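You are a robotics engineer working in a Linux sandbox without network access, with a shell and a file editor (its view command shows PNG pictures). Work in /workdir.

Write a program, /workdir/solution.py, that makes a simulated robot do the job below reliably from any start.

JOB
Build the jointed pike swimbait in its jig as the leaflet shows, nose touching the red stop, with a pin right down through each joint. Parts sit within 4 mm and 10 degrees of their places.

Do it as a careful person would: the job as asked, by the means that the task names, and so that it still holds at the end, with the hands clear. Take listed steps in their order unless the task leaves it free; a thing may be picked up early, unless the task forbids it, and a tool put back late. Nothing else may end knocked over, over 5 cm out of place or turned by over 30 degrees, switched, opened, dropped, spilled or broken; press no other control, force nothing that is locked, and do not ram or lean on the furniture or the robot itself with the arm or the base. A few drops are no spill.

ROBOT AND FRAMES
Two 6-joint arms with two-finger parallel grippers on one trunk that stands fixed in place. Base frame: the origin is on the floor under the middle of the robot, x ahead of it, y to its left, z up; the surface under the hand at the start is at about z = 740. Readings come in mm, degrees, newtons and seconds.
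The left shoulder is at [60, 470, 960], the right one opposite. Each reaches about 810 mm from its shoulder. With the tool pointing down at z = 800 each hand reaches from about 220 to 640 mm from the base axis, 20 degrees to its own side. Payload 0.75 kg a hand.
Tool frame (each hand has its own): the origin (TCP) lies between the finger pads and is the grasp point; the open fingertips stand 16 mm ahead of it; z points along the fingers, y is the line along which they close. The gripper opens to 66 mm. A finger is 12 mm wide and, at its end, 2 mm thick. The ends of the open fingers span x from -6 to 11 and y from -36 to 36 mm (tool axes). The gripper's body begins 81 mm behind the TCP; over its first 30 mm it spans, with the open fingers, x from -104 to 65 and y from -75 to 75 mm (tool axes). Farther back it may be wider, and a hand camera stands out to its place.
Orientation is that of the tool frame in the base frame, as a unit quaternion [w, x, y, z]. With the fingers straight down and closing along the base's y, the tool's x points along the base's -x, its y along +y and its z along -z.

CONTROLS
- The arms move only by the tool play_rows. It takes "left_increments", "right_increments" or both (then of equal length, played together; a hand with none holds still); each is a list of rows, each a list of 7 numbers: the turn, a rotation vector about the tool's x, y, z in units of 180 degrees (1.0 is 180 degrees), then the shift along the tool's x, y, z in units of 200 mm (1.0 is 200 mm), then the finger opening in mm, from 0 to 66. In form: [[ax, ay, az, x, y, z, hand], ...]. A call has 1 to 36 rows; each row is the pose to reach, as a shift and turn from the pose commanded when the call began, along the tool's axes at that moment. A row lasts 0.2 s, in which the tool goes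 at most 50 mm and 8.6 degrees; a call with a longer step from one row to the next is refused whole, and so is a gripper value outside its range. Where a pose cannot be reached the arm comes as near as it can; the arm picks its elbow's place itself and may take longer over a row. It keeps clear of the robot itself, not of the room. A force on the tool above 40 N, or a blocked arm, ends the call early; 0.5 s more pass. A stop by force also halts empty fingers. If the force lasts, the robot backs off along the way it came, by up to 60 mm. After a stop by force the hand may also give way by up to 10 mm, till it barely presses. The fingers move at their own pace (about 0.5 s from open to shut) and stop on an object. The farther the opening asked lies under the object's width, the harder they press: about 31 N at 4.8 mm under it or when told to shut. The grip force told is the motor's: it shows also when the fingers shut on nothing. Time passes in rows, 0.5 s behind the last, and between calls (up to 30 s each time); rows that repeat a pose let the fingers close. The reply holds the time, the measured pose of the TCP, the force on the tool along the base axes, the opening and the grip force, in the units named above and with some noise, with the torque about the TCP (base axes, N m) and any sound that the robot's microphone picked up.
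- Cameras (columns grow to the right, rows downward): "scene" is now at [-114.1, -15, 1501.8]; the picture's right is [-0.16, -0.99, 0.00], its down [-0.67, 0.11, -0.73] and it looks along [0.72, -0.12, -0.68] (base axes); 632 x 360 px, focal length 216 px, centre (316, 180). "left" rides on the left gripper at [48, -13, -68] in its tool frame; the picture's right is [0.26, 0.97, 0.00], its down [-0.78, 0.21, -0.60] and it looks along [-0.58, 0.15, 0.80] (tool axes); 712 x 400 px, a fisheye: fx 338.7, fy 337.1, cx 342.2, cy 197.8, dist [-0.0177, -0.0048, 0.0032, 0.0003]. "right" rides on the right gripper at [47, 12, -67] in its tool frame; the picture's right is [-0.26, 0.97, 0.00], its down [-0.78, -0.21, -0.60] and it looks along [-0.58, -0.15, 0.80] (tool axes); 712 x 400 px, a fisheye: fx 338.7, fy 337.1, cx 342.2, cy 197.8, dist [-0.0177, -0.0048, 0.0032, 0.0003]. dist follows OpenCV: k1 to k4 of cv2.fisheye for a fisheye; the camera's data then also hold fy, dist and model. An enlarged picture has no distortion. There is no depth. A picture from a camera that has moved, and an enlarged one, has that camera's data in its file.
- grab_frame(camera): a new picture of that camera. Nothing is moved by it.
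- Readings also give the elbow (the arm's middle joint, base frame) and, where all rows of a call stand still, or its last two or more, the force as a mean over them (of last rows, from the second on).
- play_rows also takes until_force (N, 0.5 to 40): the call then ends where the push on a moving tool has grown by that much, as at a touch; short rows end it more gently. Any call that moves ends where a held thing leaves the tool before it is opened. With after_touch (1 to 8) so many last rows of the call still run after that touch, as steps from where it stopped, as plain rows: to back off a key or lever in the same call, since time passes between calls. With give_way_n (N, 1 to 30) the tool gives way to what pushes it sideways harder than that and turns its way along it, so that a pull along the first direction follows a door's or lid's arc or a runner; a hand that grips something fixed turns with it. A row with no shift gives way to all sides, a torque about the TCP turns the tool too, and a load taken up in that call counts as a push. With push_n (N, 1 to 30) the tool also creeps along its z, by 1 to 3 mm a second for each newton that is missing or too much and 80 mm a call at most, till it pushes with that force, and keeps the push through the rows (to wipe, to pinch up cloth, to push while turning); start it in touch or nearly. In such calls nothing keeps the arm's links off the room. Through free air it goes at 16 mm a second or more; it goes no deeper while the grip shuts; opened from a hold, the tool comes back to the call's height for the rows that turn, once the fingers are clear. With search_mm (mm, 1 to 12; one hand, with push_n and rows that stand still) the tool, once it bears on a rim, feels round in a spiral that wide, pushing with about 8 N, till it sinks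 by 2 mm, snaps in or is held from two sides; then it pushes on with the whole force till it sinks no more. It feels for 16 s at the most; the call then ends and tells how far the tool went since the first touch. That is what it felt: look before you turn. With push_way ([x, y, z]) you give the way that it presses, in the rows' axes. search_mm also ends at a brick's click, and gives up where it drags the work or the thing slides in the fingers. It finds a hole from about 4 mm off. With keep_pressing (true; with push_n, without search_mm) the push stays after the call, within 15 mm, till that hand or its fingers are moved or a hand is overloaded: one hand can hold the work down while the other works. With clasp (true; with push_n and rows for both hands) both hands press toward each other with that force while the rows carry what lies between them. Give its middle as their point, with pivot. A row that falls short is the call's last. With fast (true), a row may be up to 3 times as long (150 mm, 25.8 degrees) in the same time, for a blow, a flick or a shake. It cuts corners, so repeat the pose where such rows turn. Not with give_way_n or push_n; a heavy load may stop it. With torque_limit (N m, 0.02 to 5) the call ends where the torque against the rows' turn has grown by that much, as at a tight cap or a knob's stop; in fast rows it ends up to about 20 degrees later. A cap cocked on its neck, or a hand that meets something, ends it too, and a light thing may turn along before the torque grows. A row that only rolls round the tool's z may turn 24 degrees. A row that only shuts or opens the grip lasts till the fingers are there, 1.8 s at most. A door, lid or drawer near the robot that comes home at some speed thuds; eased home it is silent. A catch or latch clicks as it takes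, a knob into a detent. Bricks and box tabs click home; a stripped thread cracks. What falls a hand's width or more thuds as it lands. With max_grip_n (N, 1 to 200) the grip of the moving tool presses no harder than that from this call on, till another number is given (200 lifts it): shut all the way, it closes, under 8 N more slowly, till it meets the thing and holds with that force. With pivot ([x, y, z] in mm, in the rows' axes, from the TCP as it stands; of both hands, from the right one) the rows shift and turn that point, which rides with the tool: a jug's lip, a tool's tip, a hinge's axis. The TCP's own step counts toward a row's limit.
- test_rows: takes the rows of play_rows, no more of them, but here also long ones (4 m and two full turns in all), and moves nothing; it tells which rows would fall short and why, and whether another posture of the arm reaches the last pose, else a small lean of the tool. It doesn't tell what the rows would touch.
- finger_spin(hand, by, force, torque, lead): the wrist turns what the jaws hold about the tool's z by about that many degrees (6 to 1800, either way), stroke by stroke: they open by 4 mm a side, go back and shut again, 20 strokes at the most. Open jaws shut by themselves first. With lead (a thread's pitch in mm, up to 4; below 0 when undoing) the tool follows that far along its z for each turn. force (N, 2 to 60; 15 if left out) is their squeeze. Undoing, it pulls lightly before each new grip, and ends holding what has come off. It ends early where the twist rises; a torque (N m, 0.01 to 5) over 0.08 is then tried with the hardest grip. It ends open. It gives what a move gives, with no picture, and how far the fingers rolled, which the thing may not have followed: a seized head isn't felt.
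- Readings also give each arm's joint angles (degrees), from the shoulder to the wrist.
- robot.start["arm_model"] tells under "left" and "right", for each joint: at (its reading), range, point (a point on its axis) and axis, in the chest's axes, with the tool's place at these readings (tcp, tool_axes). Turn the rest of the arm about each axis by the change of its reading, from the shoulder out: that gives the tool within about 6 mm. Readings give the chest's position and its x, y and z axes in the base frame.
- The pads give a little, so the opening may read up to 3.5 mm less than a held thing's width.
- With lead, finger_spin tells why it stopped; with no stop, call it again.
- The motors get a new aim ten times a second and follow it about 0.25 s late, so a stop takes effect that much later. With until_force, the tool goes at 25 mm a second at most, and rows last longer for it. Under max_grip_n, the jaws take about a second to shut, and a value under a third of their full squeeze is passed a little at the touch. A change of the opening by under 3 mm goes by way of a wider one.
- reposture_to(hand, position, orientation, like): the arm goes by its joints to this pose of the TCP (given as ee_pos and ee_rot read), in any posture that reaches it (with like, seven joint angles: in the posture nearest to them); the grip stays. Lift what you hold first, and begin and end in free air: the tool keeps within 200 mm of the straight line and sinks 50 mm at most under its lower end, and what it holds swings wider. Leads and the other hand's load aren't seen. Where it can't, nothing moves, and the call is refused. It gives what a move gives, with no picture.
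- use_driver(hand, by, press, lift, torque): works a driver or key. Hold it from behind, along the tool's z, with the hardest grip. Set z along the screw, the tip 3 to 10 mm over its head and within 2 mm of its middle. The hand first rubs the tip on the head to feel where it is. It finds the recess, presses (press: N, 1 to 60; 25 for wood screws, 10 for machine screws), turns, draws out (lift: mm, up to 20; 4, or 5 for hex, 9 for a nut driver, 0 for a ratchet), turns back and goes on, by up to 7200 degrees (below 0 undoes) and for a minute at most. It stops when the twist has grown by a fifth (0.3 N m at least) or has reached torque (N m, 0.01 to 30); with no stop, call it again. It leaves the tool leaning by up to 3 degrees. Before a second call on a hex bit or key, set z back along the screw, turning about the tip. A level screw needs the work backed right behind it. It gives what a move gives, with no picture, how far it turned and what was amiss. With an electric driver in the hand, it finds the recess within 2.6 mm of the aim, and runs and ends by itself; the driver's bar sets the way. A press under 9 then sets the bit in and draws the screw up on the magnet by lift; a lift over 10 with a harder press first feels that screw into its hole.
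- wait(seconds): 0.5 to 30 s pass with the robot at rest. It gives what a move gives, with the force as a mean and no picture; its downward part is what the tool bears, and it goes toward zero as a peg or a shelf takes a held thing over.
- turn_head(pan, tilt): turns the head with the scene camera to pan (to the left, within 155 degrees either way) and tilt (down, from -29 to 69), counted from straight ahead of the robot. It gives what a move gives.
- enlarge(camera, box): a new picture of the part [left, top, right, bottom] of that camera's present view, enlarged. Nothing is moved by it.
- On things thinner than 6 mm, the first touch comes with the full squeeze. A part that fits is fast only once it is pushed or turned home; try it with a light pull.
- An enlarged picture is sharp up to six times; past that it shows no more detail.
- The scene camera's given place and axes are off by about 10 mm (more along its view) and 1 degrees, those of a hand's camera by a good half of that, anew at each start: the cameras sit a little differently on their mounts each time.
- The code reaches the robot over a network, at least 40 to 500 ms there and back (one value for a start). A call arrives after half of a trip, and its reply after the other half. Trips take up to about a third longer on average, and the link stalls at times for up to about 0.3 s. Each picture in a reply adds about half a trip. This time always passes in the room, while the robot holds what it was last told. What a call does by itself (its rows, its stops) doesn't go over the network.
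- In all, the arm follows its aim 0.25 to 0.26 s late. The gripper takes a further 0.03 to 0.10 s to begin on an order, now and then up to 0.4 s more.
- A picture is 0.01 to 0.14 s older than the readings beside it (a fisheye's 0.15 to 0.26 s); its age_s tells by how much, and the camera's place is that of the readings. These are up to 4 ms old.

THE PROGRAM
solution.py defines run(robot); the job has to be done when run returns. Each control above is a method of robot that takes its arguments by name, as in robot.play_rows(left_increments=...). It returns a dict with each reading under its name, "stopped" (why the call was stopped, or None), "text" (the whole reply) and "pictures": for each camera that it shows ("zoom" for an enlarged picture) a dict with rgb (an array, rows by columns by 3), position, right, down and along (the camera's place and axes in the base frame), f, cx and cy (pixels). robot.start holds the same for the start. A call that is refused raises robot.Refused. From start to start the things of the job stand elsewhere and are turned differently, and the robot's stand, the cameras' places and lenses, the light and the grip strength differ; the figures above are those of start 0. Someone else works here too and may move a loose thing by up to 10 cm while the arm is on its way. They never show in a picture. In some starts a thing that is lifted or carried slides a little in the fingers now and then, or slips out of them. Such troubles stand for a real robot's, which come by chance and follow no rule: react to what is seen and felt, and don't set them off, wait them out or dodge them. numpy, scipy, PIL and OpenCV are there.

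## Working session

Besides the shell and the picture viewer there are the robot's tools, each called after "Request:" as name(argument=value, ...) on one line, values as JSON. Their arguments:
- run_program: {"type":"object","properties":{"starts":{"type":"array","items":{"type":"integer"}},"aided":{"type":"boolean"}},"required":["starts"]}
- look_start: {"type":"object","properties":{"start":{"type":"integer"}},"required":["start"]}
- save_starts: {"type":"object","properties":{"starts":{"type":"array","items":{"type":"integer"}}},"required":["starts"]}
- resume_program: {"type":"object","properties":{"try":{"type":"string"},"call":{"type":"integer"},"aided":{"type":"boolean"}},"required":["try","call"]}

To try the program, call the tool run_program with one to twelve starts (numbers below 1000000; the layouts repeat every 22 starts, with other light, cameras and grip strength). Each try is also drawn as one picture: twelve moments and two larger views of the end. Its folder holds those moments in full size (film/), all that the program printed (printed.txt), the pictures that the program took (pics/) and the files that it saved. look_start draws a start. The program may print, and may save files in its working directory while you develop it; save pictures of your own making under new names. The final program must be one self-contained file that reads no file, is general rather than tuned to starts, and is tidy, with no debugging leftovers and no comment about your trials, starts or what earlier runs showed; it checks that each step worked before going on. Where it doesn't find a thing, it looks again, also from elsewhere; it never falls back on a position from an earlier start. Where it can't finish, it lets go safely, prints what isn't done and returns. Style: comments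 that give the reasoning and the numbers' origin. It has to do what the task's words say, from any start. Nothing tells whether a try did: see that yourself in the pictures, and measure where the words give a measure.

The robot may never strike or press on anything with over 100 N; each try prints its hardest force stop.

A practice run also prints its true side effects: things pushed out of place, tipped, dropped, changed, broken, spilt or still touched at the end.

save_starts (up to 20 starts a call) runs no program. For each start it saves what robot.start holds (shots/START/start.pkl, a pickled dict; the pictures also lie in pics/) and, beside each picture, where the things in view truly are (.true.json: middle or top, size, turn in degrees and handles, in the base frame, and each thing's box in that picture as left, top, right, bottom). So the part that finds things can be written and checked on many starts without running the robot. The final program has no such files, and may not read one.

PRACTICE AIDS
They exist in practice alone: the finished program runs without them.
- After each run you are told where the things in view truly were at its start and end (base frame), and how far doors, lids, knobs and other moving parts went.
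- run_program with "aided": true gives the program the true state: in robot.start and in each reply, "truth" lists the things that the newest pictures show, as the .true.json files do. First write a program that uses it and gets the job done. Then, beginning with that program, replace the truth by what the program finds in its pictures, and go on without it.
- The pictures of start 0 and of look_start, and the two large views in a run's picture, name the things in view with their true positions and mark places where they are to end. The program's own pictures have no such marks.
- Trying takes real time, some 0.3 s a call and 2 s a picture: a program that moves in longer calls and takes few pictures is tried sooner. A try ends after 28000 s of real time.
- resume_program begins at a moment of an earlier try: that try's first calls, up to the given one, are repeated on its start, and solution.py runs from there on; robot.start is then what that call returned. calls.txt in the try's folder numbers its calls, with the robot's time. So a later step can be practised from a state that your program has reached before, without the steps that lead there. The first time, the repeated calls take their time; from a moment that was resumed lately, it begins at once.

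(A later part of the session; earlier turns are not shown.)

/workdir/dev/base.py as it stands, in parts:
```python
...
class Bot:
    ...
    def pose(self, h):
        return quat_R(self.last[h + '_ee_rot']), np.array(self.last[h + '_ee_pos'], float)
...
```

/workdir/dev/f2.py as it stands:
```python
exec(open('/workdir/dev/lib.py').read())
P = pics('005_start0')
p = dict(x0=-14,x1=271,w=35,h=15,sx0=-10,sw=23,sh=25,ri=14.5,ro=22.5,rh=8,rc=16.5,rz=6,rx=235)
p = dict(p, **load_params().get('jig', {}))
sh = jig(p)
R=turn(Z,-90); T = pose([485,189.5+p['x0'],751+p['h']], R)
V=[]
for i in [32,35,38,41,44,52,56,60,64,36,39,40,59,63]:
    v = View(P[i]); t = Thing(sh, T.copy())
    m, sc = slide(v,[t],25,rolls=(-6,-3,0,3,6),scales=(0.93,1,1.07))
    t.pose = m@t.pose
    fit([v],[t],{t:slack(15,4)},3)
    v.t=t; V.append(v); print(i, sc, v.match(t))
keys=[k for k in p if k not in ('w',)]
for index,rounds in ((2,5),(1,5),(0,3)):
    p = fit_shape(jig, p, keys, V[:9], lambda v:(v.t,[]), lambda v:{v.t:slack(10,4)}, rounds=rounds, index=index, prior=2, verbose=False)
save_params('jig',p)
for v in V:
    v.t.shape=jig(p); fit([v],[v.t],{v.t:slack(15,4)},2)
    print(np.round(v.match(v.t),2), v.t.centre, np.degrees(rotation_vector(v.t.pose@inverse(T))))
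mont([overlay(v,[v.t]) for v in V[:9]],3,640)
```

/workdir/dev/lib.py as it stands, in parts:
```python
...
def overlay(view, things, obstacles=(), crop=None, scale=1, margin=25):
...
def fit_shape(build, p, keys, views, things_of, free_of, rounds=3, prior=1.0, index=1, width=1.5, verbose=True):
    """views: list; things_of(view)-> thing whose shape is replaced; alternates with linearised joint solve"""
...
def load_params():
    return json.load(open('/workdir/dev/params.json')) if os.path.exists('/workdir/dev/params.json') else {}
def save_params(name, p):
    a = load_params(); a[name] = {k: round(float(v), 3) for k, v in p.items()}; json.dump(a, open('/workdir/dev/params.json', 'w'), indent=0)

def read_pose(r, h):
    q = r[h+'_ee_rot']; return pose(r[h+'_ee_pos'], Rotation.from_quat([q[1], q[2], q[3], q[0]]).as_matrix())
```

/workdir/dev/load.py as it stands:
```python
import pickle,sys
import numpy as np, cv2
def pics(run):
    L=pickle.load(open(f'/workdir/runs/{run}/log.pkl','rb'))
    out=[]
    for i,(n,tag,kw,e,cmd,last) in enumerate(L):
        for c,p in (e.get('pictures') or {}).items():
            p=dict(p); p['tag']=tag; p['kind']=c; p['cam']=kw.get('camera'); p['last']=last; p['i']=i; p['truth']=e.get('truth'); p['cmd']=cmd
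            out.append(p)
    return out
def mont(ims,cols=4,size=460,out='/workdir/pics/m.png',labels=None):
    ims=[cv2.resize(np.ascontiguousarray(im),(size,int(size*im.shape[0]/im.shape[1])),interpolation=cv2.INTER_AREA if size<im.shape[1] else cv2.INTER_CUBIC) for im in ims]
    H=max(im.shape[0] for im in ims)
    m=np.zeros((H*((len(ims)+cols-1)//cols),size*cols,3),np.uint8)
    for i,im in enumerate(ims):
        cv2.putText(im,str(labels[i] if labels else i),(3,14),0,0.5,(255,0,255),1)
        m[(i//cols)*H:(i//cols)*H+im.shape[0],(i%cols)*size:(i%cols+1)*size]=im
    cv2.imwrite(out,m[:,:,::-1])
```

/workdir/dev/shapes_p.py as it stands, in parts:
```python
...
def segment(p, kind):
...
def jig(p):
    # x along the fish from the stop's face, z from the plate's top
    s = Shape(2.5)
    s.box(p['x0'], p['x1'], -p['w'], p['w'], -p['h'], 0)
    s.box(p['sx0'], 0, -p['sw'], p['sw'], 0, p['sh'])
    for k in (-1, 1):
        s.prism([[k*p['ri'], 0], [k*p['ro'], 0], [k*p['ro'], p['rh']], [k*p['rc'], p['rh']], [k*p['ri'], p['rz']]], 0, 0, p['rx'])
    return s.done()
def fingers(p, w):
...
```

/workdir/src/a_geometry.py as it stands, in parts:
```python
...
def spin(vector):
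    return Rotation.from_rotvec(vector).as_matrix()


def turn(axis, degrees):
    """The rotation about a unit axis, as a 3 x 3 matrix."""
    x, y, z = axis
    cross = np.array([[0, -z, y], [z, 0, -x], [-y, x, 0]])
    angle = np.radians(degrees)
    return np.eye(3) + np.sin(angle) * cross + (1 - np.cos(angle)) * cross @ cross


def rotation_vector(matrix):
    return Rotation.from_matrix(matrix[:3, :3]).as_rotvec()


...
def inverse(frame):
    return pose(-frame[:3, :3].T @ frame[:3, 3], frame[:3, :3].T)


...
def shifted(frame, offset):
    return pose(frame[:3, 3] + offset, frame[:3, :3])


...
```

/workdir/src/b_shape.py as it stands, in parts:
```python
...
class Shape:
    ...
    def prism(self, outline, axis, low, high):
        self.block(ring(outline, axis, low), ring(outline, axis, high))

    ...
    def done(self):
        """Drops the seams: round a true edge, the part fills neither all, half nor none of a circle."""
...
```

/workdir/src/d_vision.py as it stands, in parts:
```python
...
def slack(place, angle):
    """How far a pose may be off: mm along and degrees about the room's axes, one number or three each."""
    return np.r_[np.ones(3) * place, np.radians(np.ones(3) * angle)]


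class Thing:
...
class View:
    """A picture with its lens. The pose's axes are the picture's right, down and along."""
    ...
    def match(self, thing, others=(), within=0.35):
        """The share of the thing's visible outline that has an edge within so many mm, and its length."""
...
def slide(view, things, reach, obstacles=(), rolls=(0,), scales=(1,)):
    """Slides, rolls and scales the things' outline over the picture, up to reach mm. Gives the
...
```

View /workdir/pics/m.png

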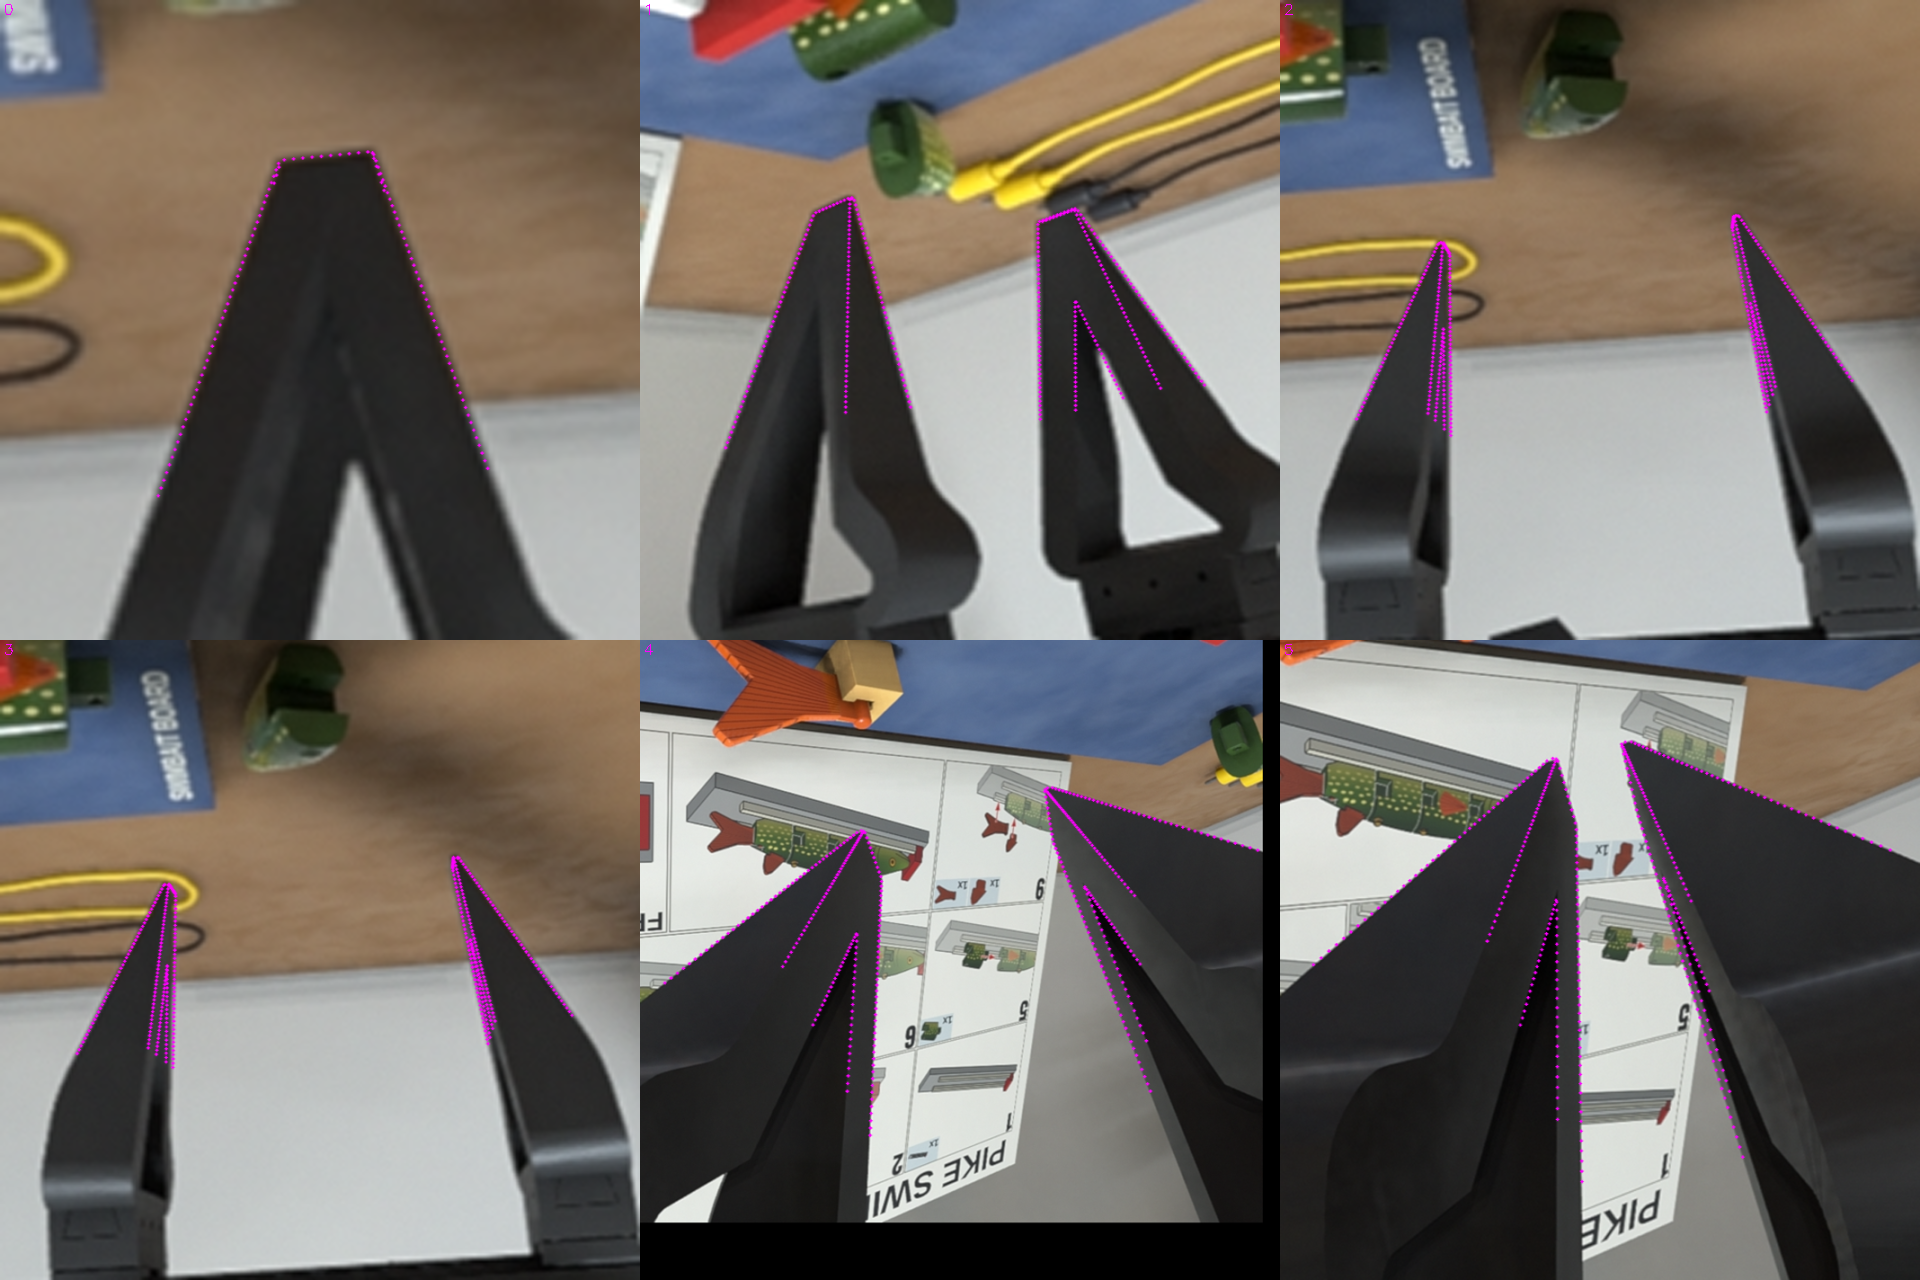

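```bash
cd /workdir && python3 - <<'E'
import json
a=json.load(open('dev/params.json')); a['jig'].update(ri=15,rc=17.7,rz=6,rh=9.2,h=15.5); json.dump(a,open('dev/params.json','w'))
E
python3 dev/f2.py | tail -15 | head -1
cat > dev/f4.py <<'E'
exec(open('/workdir/dev/lib.py').read())
import importlib.util
src=open('/workdir/dev/base.py').read(); B={}; exec(src,B)
P = pics('005_start0'); A=load_params()
mounts={'left':np.array([49.2,-16.73,-69.8]),'right':np.array([58.25,8.31,-77.3])}
R=turn(Z,-90); pj=A['jig']
objs={'jig':(jig(pj),pose([485,189.5+pj['x0'],751+pj['h']], R),[32,35,38,41,44,52,56,60,64,39,40,63])}
for k,c,yaw,xc,idx in (('chest',(467,223,751),-5,31,[0,1,2,3,4,5,6,8]),('belly',(389,1,740),-178,28.5,range(24,31)),('head',(379,300,740),-109,37,range(9,18))):
    R=turn(Z,yaw); objs[k]=(segment(A[k],k),pose(np.array(c)-R@[xc,0,0],R),idx)
D={'left':[],'right':[]}
for k,(sh,T,idx) in objs.items():
    for i in idx:
        h=P[i]['cam']; v=View(P[i]); tool=read_pose(P[i]['last'],h); mount=inverse(tool)@v.pose; mount[:3,3]=mounts[h]; v.pose=tool@mount
        v.riders=[(fingers(A['finger'],66.2),inverse(shifted(mount,[0,0,1])))]
        t=Thing(sh,T.copy()); m, sc = slide(v,[t],25,rolls=(-6,-3,0,3,6),scales=(0.93,1,1.07)); t.pose=m@t.pose
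        fit([v],[t],{t:slack(15,5)},3); fit([v],[t],{t:slack(15,5)},1)
        true=T@inverse(t.pose)@tool
        q=B['ik'](h,tool[:3,:3],tool[:3,3])
        e=np.r_[true[:3,3]-tool[:3,3], np.degrees(rotation_vector(true@inverse(tool)))]
        print(k,i,h,q.round(0),e,round(v.match(t)[0],2))
        D[h].append((k,q,e))
pickle.dump(D,open('/tmp/kin.pkl','wb'))
def jac(h,q):
    R,p=B['fk'](h,q); J=[]
    for j in range(6):
        R2,p2=B['fk'](h,q+0.01*np.eye(6)[j]); J.append(np.r_[p2-p,np.degrees(B['rotvec'](R2@R.T))]/0.01)
    return np.array(J).T
for h in D:
  for mode in ('const','joint','joint+base','joint+sag','joint+tool','all'):
    rows=[];ys=[]
    for k,q,e in D[h]:
        J=jac(h,q); R,p=B['fk'](h,q); cols=[]
        if mode=='const': cols=[np.eye(6)]
        else:
            cols=[J]
            if mode in('joint+base','all'): cols.append(np.r_[np.eye(3),np.zeros((3,3))])
            if mode in('joint+sag','all'): cols.append(J[:,[1,2,4]]*J[2,[1,2,4]]/5)
            if mode in('joint+tool','all'): cols.append(np.r_[np.zeros((3,3)),R])
        rows.append(np.hstack(cols)); ys.append(e)
    W=np.tile([1,1,1,3,3,3],len(ys)); M=np.vstack(rows); y=np.concatenate(ys)
    x=np.linalg.solve((M.T*W**2)@M+0.05*np.eye(M.shape[1]),(M.T*W**2)@y); r=(y-M@x).reshape(-1,6)
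    print(h,mode,x,'res',np.sqrt((r**2).mean(0)))
E
python3 dev/f4.py
```

```text
{'x0': (-14.32, 0.07), 'x1': (270.63, 1.4), 'h': (15.25, 0.09), 'sx0': (-11.26, 0.06), 'sw': (23.9, 0.04), 'sh': (21.91, 0.09), 'ri': (15.2, 0.04), 'ro': (24.13, 0.02), 'rh': (8.99, 0.06), 'rc': (13.73, 0.03), 'rz': (6.54, 0.97), 'rx': (235.37, 1.4)}
jig 32 left [ 49.  61.  40. -31. 100. -63.] [-3.88 -0.49 -7.07 -3.58 -0.86  1.95] 0.76
jig 35 left [42. 34. 85. -2. 59. 28.] [-3.65 -3.77 -1.17 -3.48 -0.54  3.59] 0.7
jig 38 left [ 35.  29.  93.  -2.  58. -28.] [-3.94 -2.28 -1.41 -2.8  -1.06  4.04] 0.69
jig 41 left [ 29.  35.  82.  -1.  63. -73.] [-0.74 -0.39 -0.44 -2.63 -0.28  3.77] 0.72
jig 44 left [44. 41. 70. -3. 68. 71.] [-3.51 -6.03 -0.97 -3.41 -0.56  3.42] 0.63
jig 52 right [40. 60. 34. 17. 93. 39.] [-0.   -3.89  4.05  0.09  2.52 -1.62] 0.73
jig 56 right [ 54.  40.  73. -14.  63.  42.] [-0.49 -6.48 -0.92 -0.1   2.37 -3.06] 0.58
jig 60 right [ 44.  38.  75.  -2.  67. -14.] [-1.68 -5.56 -0.2   0.26  1.84 -3.05] 0.56
jig 64 right [ 35.  36.  80.  11.  54. -66.] [ 0.97 -5.98  0.13  1.03  2.65 -2.48] 0.66
jig 39 left [ 46.  42.  68.  -2.  71. -17.] [-3.58 -4.4  -1.03 -2.88  0.09  3.67] 0.5
jig 40 left [ 29.  35.  82.  -1.  63. -73.] [-1.04 -0.9  -0.29 -2.44 -0.61  3.79] 0.54
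jig 63 right [ 35.  36.  80.  11.  54. -66.] [ 1.96  6.99  2.11  0.03  3.42 -2.62] 0.62
chest 0 left [18. 33. 93. 44. 59. 51.] [ 4.36  1.66  2.7  -1.18 -0.19  5.14] 0.89
chest 1 left [ 44.  14. 119. -22.  35.  47.] [-5.55 -3.14  0.14 -3.84 -0.26  3.39] 0.86
chest 2 left [ 28.  20. 109.   7.  44. -34.] [-0.9   0.29  1.61 -2.86 -0.95  4.38] 0.84
chest 3 left [  13.   25.  102.   23.   53. -105.] [ 2.42  3.13  1.49 -1.47 -0.69  4.47] 0.88
chest 4 left [  24.   37.   78.    3.   68. -124.] [ 0.59 -0.99  0.37 -2.03 -1.1   3.88] 0.87
chest 5 left [  26.   49.   54.    0.   77. -165.] [ 0.73 -0.95  0.46 -2.61 -1.27  3.52] 0.9
chest 6 left [ 32.  45.  61.   1.  76. 152.] [ 0.57 -3.3   0.3  -2.61 -1.2   3.65] 0.86
chest 8 left [43. 30. 90.  1. 60. 76.] [-2.35 -5.2   0.59 -2.77 -0.87  4.07] 0.81
belly 24 left [44. 59. 41. 34. 88. 60.] [-0.92 -4.61  3.81 -1.9   0.37  3.98] 0.9
belly 25 left [ 70.  38.  79. -10.  61.  63.] [-6.95 -4.43 -0.69 -3.37  1.01  3.06] 0.86
belly 26 left [58. 34. 83. -2. 64. -0.] [-4.79 -3.54 -0.01 -3.18  0.51  3.34] 0.88
belly 27 left [ 42.  30.  90.  11.  56. -63.] [-1.09 -0.94  1.2  -2.88  0.01  4.12] 0.9
belly 28 left [  46.   53.   46.    3.   83. -101.] [-1.36 -3.27  0.56 -2.62  0.22  3.  ] 0.86
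belly 29 left [ 39.  60.  38.  37.  62. 161.] [ 4.04 -0.95  6.05 -1.98  0.98  3.81] 0.86
belly 30 left [64. 61. 31. -0. 86. 98.] [-5.54 -5.46  0.81 -3.13  0.55  2.58] 0.87
head 9 left [ 10.  17. 120.  46.  56.  37.] [ 3.69  2.18  2.43 -0.67 -0.51  4.79] 0.88
head 10 left [ 46.  -4. 144. -12.  33.  44.] [-6.16 -3.91  1.21 -3.56 -0.36  3.75] 0.87
head 11 left [ 24.   2. 136.  -3.  42. -34.] [-2.85 -1.7   1.34 -2.41 -1.37  4.3 ] 0.89
head 12 left [  -2.   10.  125.   25.   50. -122.] [ 2.71  5.26  0.86 -1.03 -1.09  4.38] 0.87
head 13 left [  16.   19.  106.    3.   58. -132.] [ 1.28 -0.35  1.34 -1.86 -1.41  3.91] 0.87
head 14 left [  24.   32.   86.   -2.   73. -160.] [ 0.75 -2.79 -0.49 -1.92 -1.43  3.36] 0.87
head 15 left [  41.   29.   92.  -24.   68. -157.] [-2.67 -4.12 -1.67 -3.12 -0.91  2.68] 0.86
head 16 left [ 46.  30.  91.  -7.  66. 128.] [-3.52 -6.17  0.12 -3.09 -0.8   3.42] 0.89
head 17 left [ 43.  12. 121.   1.  45.  76.] [-3.06 -4.91  1.5  -3.02 -0.88  4.03] 0.89
left const [-1.51 -2.14  0.44 -2.59 -0.5   3.72] res [3.02 2.72 2.07 0.78 0.68 0.64]
left joint [-0.36 -1.07  1.83  2.11 -2.8   2.32] res [1.97 2.42 1.39 0.38 0.37 0.26]
left joint+base [-0.63  0.14 -0.07  2.08 -2.35  2.1  -7.76  2.79  1.26] res [1.15 1.16 0.85 0.3  0.28 0.21]
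left joint+sag [-0.37 -1.54  1.    2.14 -3.01  2.29 -0.2  -1.16  1.4 ] res [1.82 2.29 1.14 0.34 0.38 0.27]
left joint+tool [-0.35 -1.06  1.81  2.08 -2.79  1.17  0.31 -0.13 -1.17] res [1.96 2.41 1.39 0.29 0.3  0.25]
left all [-0.62 -0.02  0.1   2.04 -2.27  1.07 -7.77  2.83  0.84 -0.08  0.24 -0.32  0.32 -0.09 -1.07] res [1.15 1.17 0.87 0.2  0.15 0.2 ]
right const [ 0.15 -2.95  1.02  0.26  2.56 -2.57] res [1.24 5.06 1.81 0.4  0.51 0.53]
right joint [-0.88  0.67 -1.42  1.96  2.46  1.25] res [1.18 4.61 0.83 0.35 0.41 0.17]
right joint+base [-0.12  0.13 -0.66  1.92  2.21  1.99  6.37 -3.63 -1.11] res [1.07 4.47 0.78 0.36 0.39 0.14]
right joint+sag [-0.86  2.45  1.22  1.92  2.42  1.28  0.96  2.6  -1.1 ] res [0.99 4.5  0.74 0.37 0.45 0.17]
right joint+tool [-0.86  0.67 -1.43  1.91  2.47  0.64 -0.08 -0.03  0.64] res [1.2  4.61 0.84 0.34 0.4  0.16]
right all [-0.18  1.46  2.09  1.82  2.16  0.99  6.15 -2.68 -1.21  0.77  2.54 -0.19 -0.11 -0.05  0.99] res [0.86 4.36 0.69 0.38 0.44 0.12]
```

```bash
cd /workdir
cat >> dev/shapes_p.py <<'E'
def bench(p):
    s = Shape(2.5)
    h = -p['h']
    s.box(p['x0'], p['x1'], -p['w'], p['w'], h, 0)
    s.box(p['sx0'], 0, -p['sw'], p['sw'], 0, p['sh'])
    for k in (-1, 1):
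        s.prism([[k*p['ri'], 0], [k*p['ro'], 0], [k*p['ro'], p['rh']], [k*p['rc'], p['rh']], [k*p['ri'], p['rz']]], 0, 0, p['rx'])
    for n in 'ptd':
        s.box(p[n+'x0'], p[n+'x1'], p[n+'y0'], p[n+'y1'], h, p[n+'z'])
    s.spacing = 8
    s.box(p['bx0'], p['bx1'], p['by0'], p['by1'], h-p['bh'], h)
    return s.done()
E
cat > dev/f5.py <<'E'
exec(open('/workdir/dev/lib.py').read())
P = pics('005_start0'); A=load_params()
mounts={'left':np.array([49.2,-16.73,-69.8]),'right':np.array([58.25,8.31,-77.3])}
p=dict(A['jig'],ri=15,rc=17.7,rz=6,rh=9.2,h=15.5,px0=295,px1=403,py0=63,py1=87,pz=-1,tx0=63,tx1=84,ty0=104,ty1=126,tz=6.5,dx0=181,dx1=211,dy0=104,dy1=126,dz=3,bx0=-214.8,bx1=465.2,by0=-75,by1=165,bh=11)
p.update(A.get('bench',{}))
sh=bench(p); T=pose([485,175.2,766.5],turn(Z,-90))
err={'left':([-2.5,-3,-0.5],[-3,-0.4,3.6]),'right':([0,-5.5,0],[0.3,2.4,-2.8])}
V=[]
for i in list(range(31,65)):
    h=P[i]['cam']; v=View(P[i]); tool=read_pose(P[i]['last'],h); mount=inverse(tool)@v.pose; mount[:3,3]=mounts[h]
    tool=pose(tool[:3,3]+err[h][0],spin(np.radians(err[h][1]))@tool[:3,:3]); v.pose=tool@mount
    v.riders=[(fingers(A['finger'],66.2),inverse(shifted(mount,[0,0,1])))]
    t=Thing(sh,T.copy()); v.t=t; v.i=i
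    if len(sys.argv)>1:
        m, sc = slide(v,[t],6); v.pose=inverse(m)@v.pose
        fit([v],[t],{v:slack(3,1)},3)
    V.append(v)
if len(sys.argv)>2:
    keys=[k for k in p if k not in ('w','ri','rc','rz','rh')]
    for index,rounds in ((2,4),(1,4),(0,3)):
        p = fit_shape(bench, p, keys+(['ri','rc','rz','rh'] if index==0 else []), V, lambda v:(v.t,[]), lambda v:{v:slack(3,1)}, rounds=rounds, index=index, prior=2, verbose=False)
    save_params('bench',p)
    pickle.dump({v.i:v.pose for v in V},open('/workdir/dev/poses005.pkl','wb'))
mont([overlay(v,[v.t]) for v in V if v.i in (35,38,46,47,48,49,50,53,54,56,58,61)],4,480)
E
python3 dev/f5.py
```

```text
(no output)
```

View /workdir/pics/m.png

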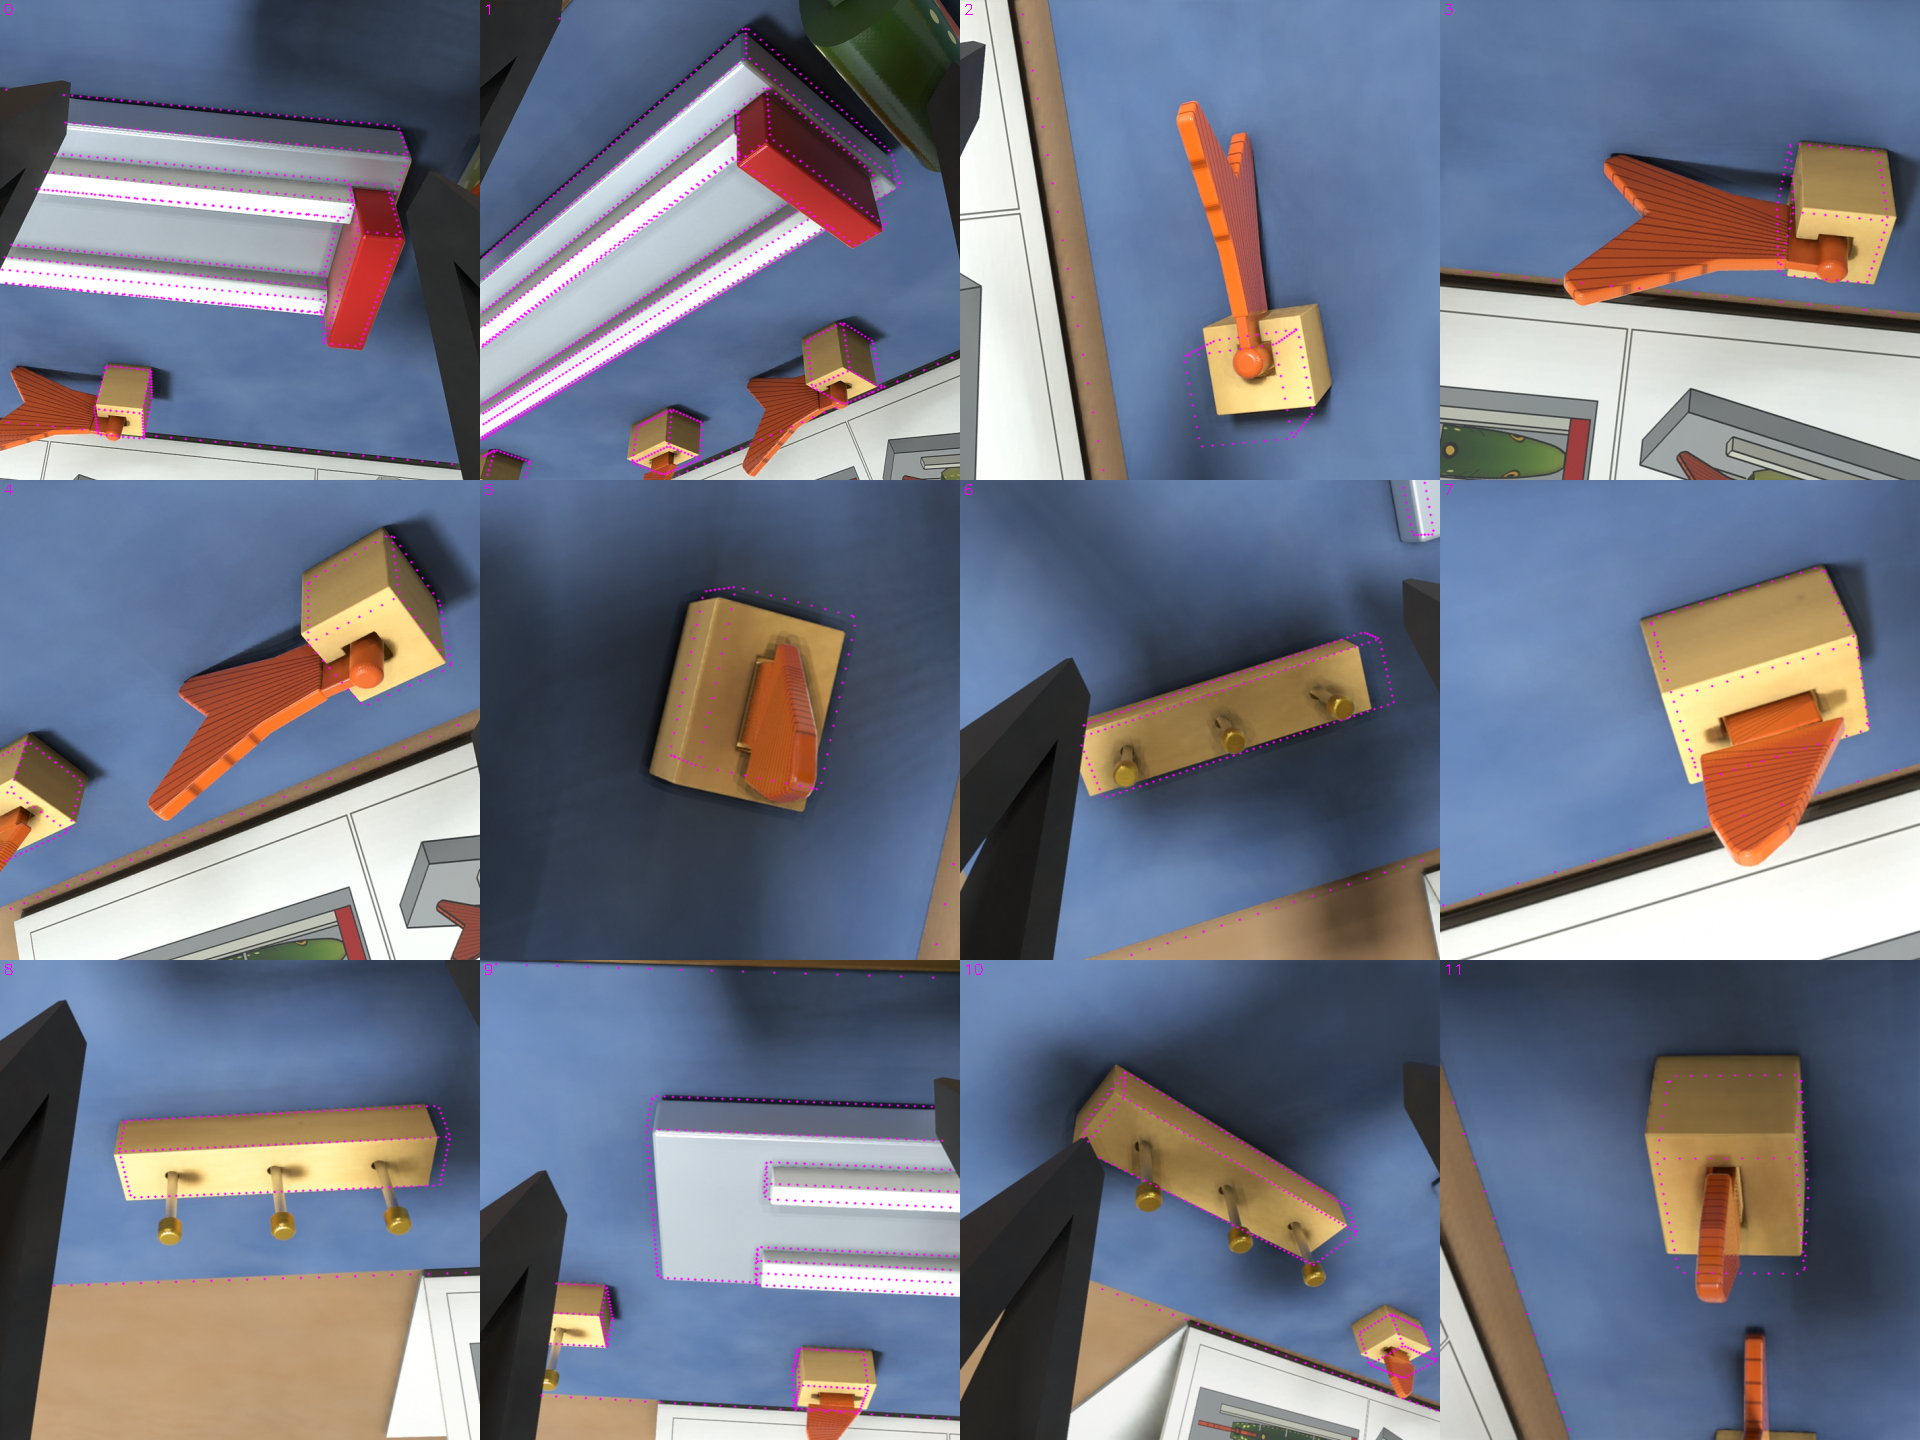

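```bash
cd /workdir && sed -i 's/px0=295,px1=403/px0=298,px1=403/; s/tx0=63,tx1=84,ty0=104,ty1=126/tx0=63,tx1=82,ty0=104,ty1=126/; s/dx0=181,dx1=211,dy0=104,dy1=126,dz=3/dx0=181,dx1=212,dy0=103,dy1=127,dz=2/' dev/f5.py && time python3 dev/f5.py 1 1 | tail -1
```

```text
{'x0': (-13.83, 0.06), 'x1': (271.98, 0.13), 'h': (16.77, 0.06), 'sx0': (-11.38, 0.05), 'sw': (23.91, 0.04), 'sh': (21.6, 0.07), 'ro': (24.26, 0.02), 'rx': (237.05, 0.14), 'px0': (299.23, 0.12), 'px1': (405.36, 0.22), 'py0': (63.08, 0.08), 'py1': (87.38, 0.1), 'pz': (-1.1, 0.1), 'tx0': (64.19, 0.1), 'tx1': (85.1, 0.11), 'ty0': (103.55, 0.09), 'ty1': (127.49, 0.12), 'tz': (4.61, 0.1), 'dx0': (180.92, 0.09), 'dx1': (213.12, 0.08), 'dy0': (103.46, 0.07), 'dy1': (127.44, 0.08), 'dz': (0.69, 0.08), 'bx0': (-212.94, 0.61), 'bx1': (467.05, 0.46), 'by0': (-75.55, 0.06), 'by1': (165.23, 0.13), 'bh': (1.51, 0.27), 'ri': (14.93, 0.02), 'rc': (16.78, 0.02), 'rz': (5.54, 0.06), 'rh': (9.01, 0.04)}
real	1m20.521s
user	1m31.316s
sys	0m0.374s
```

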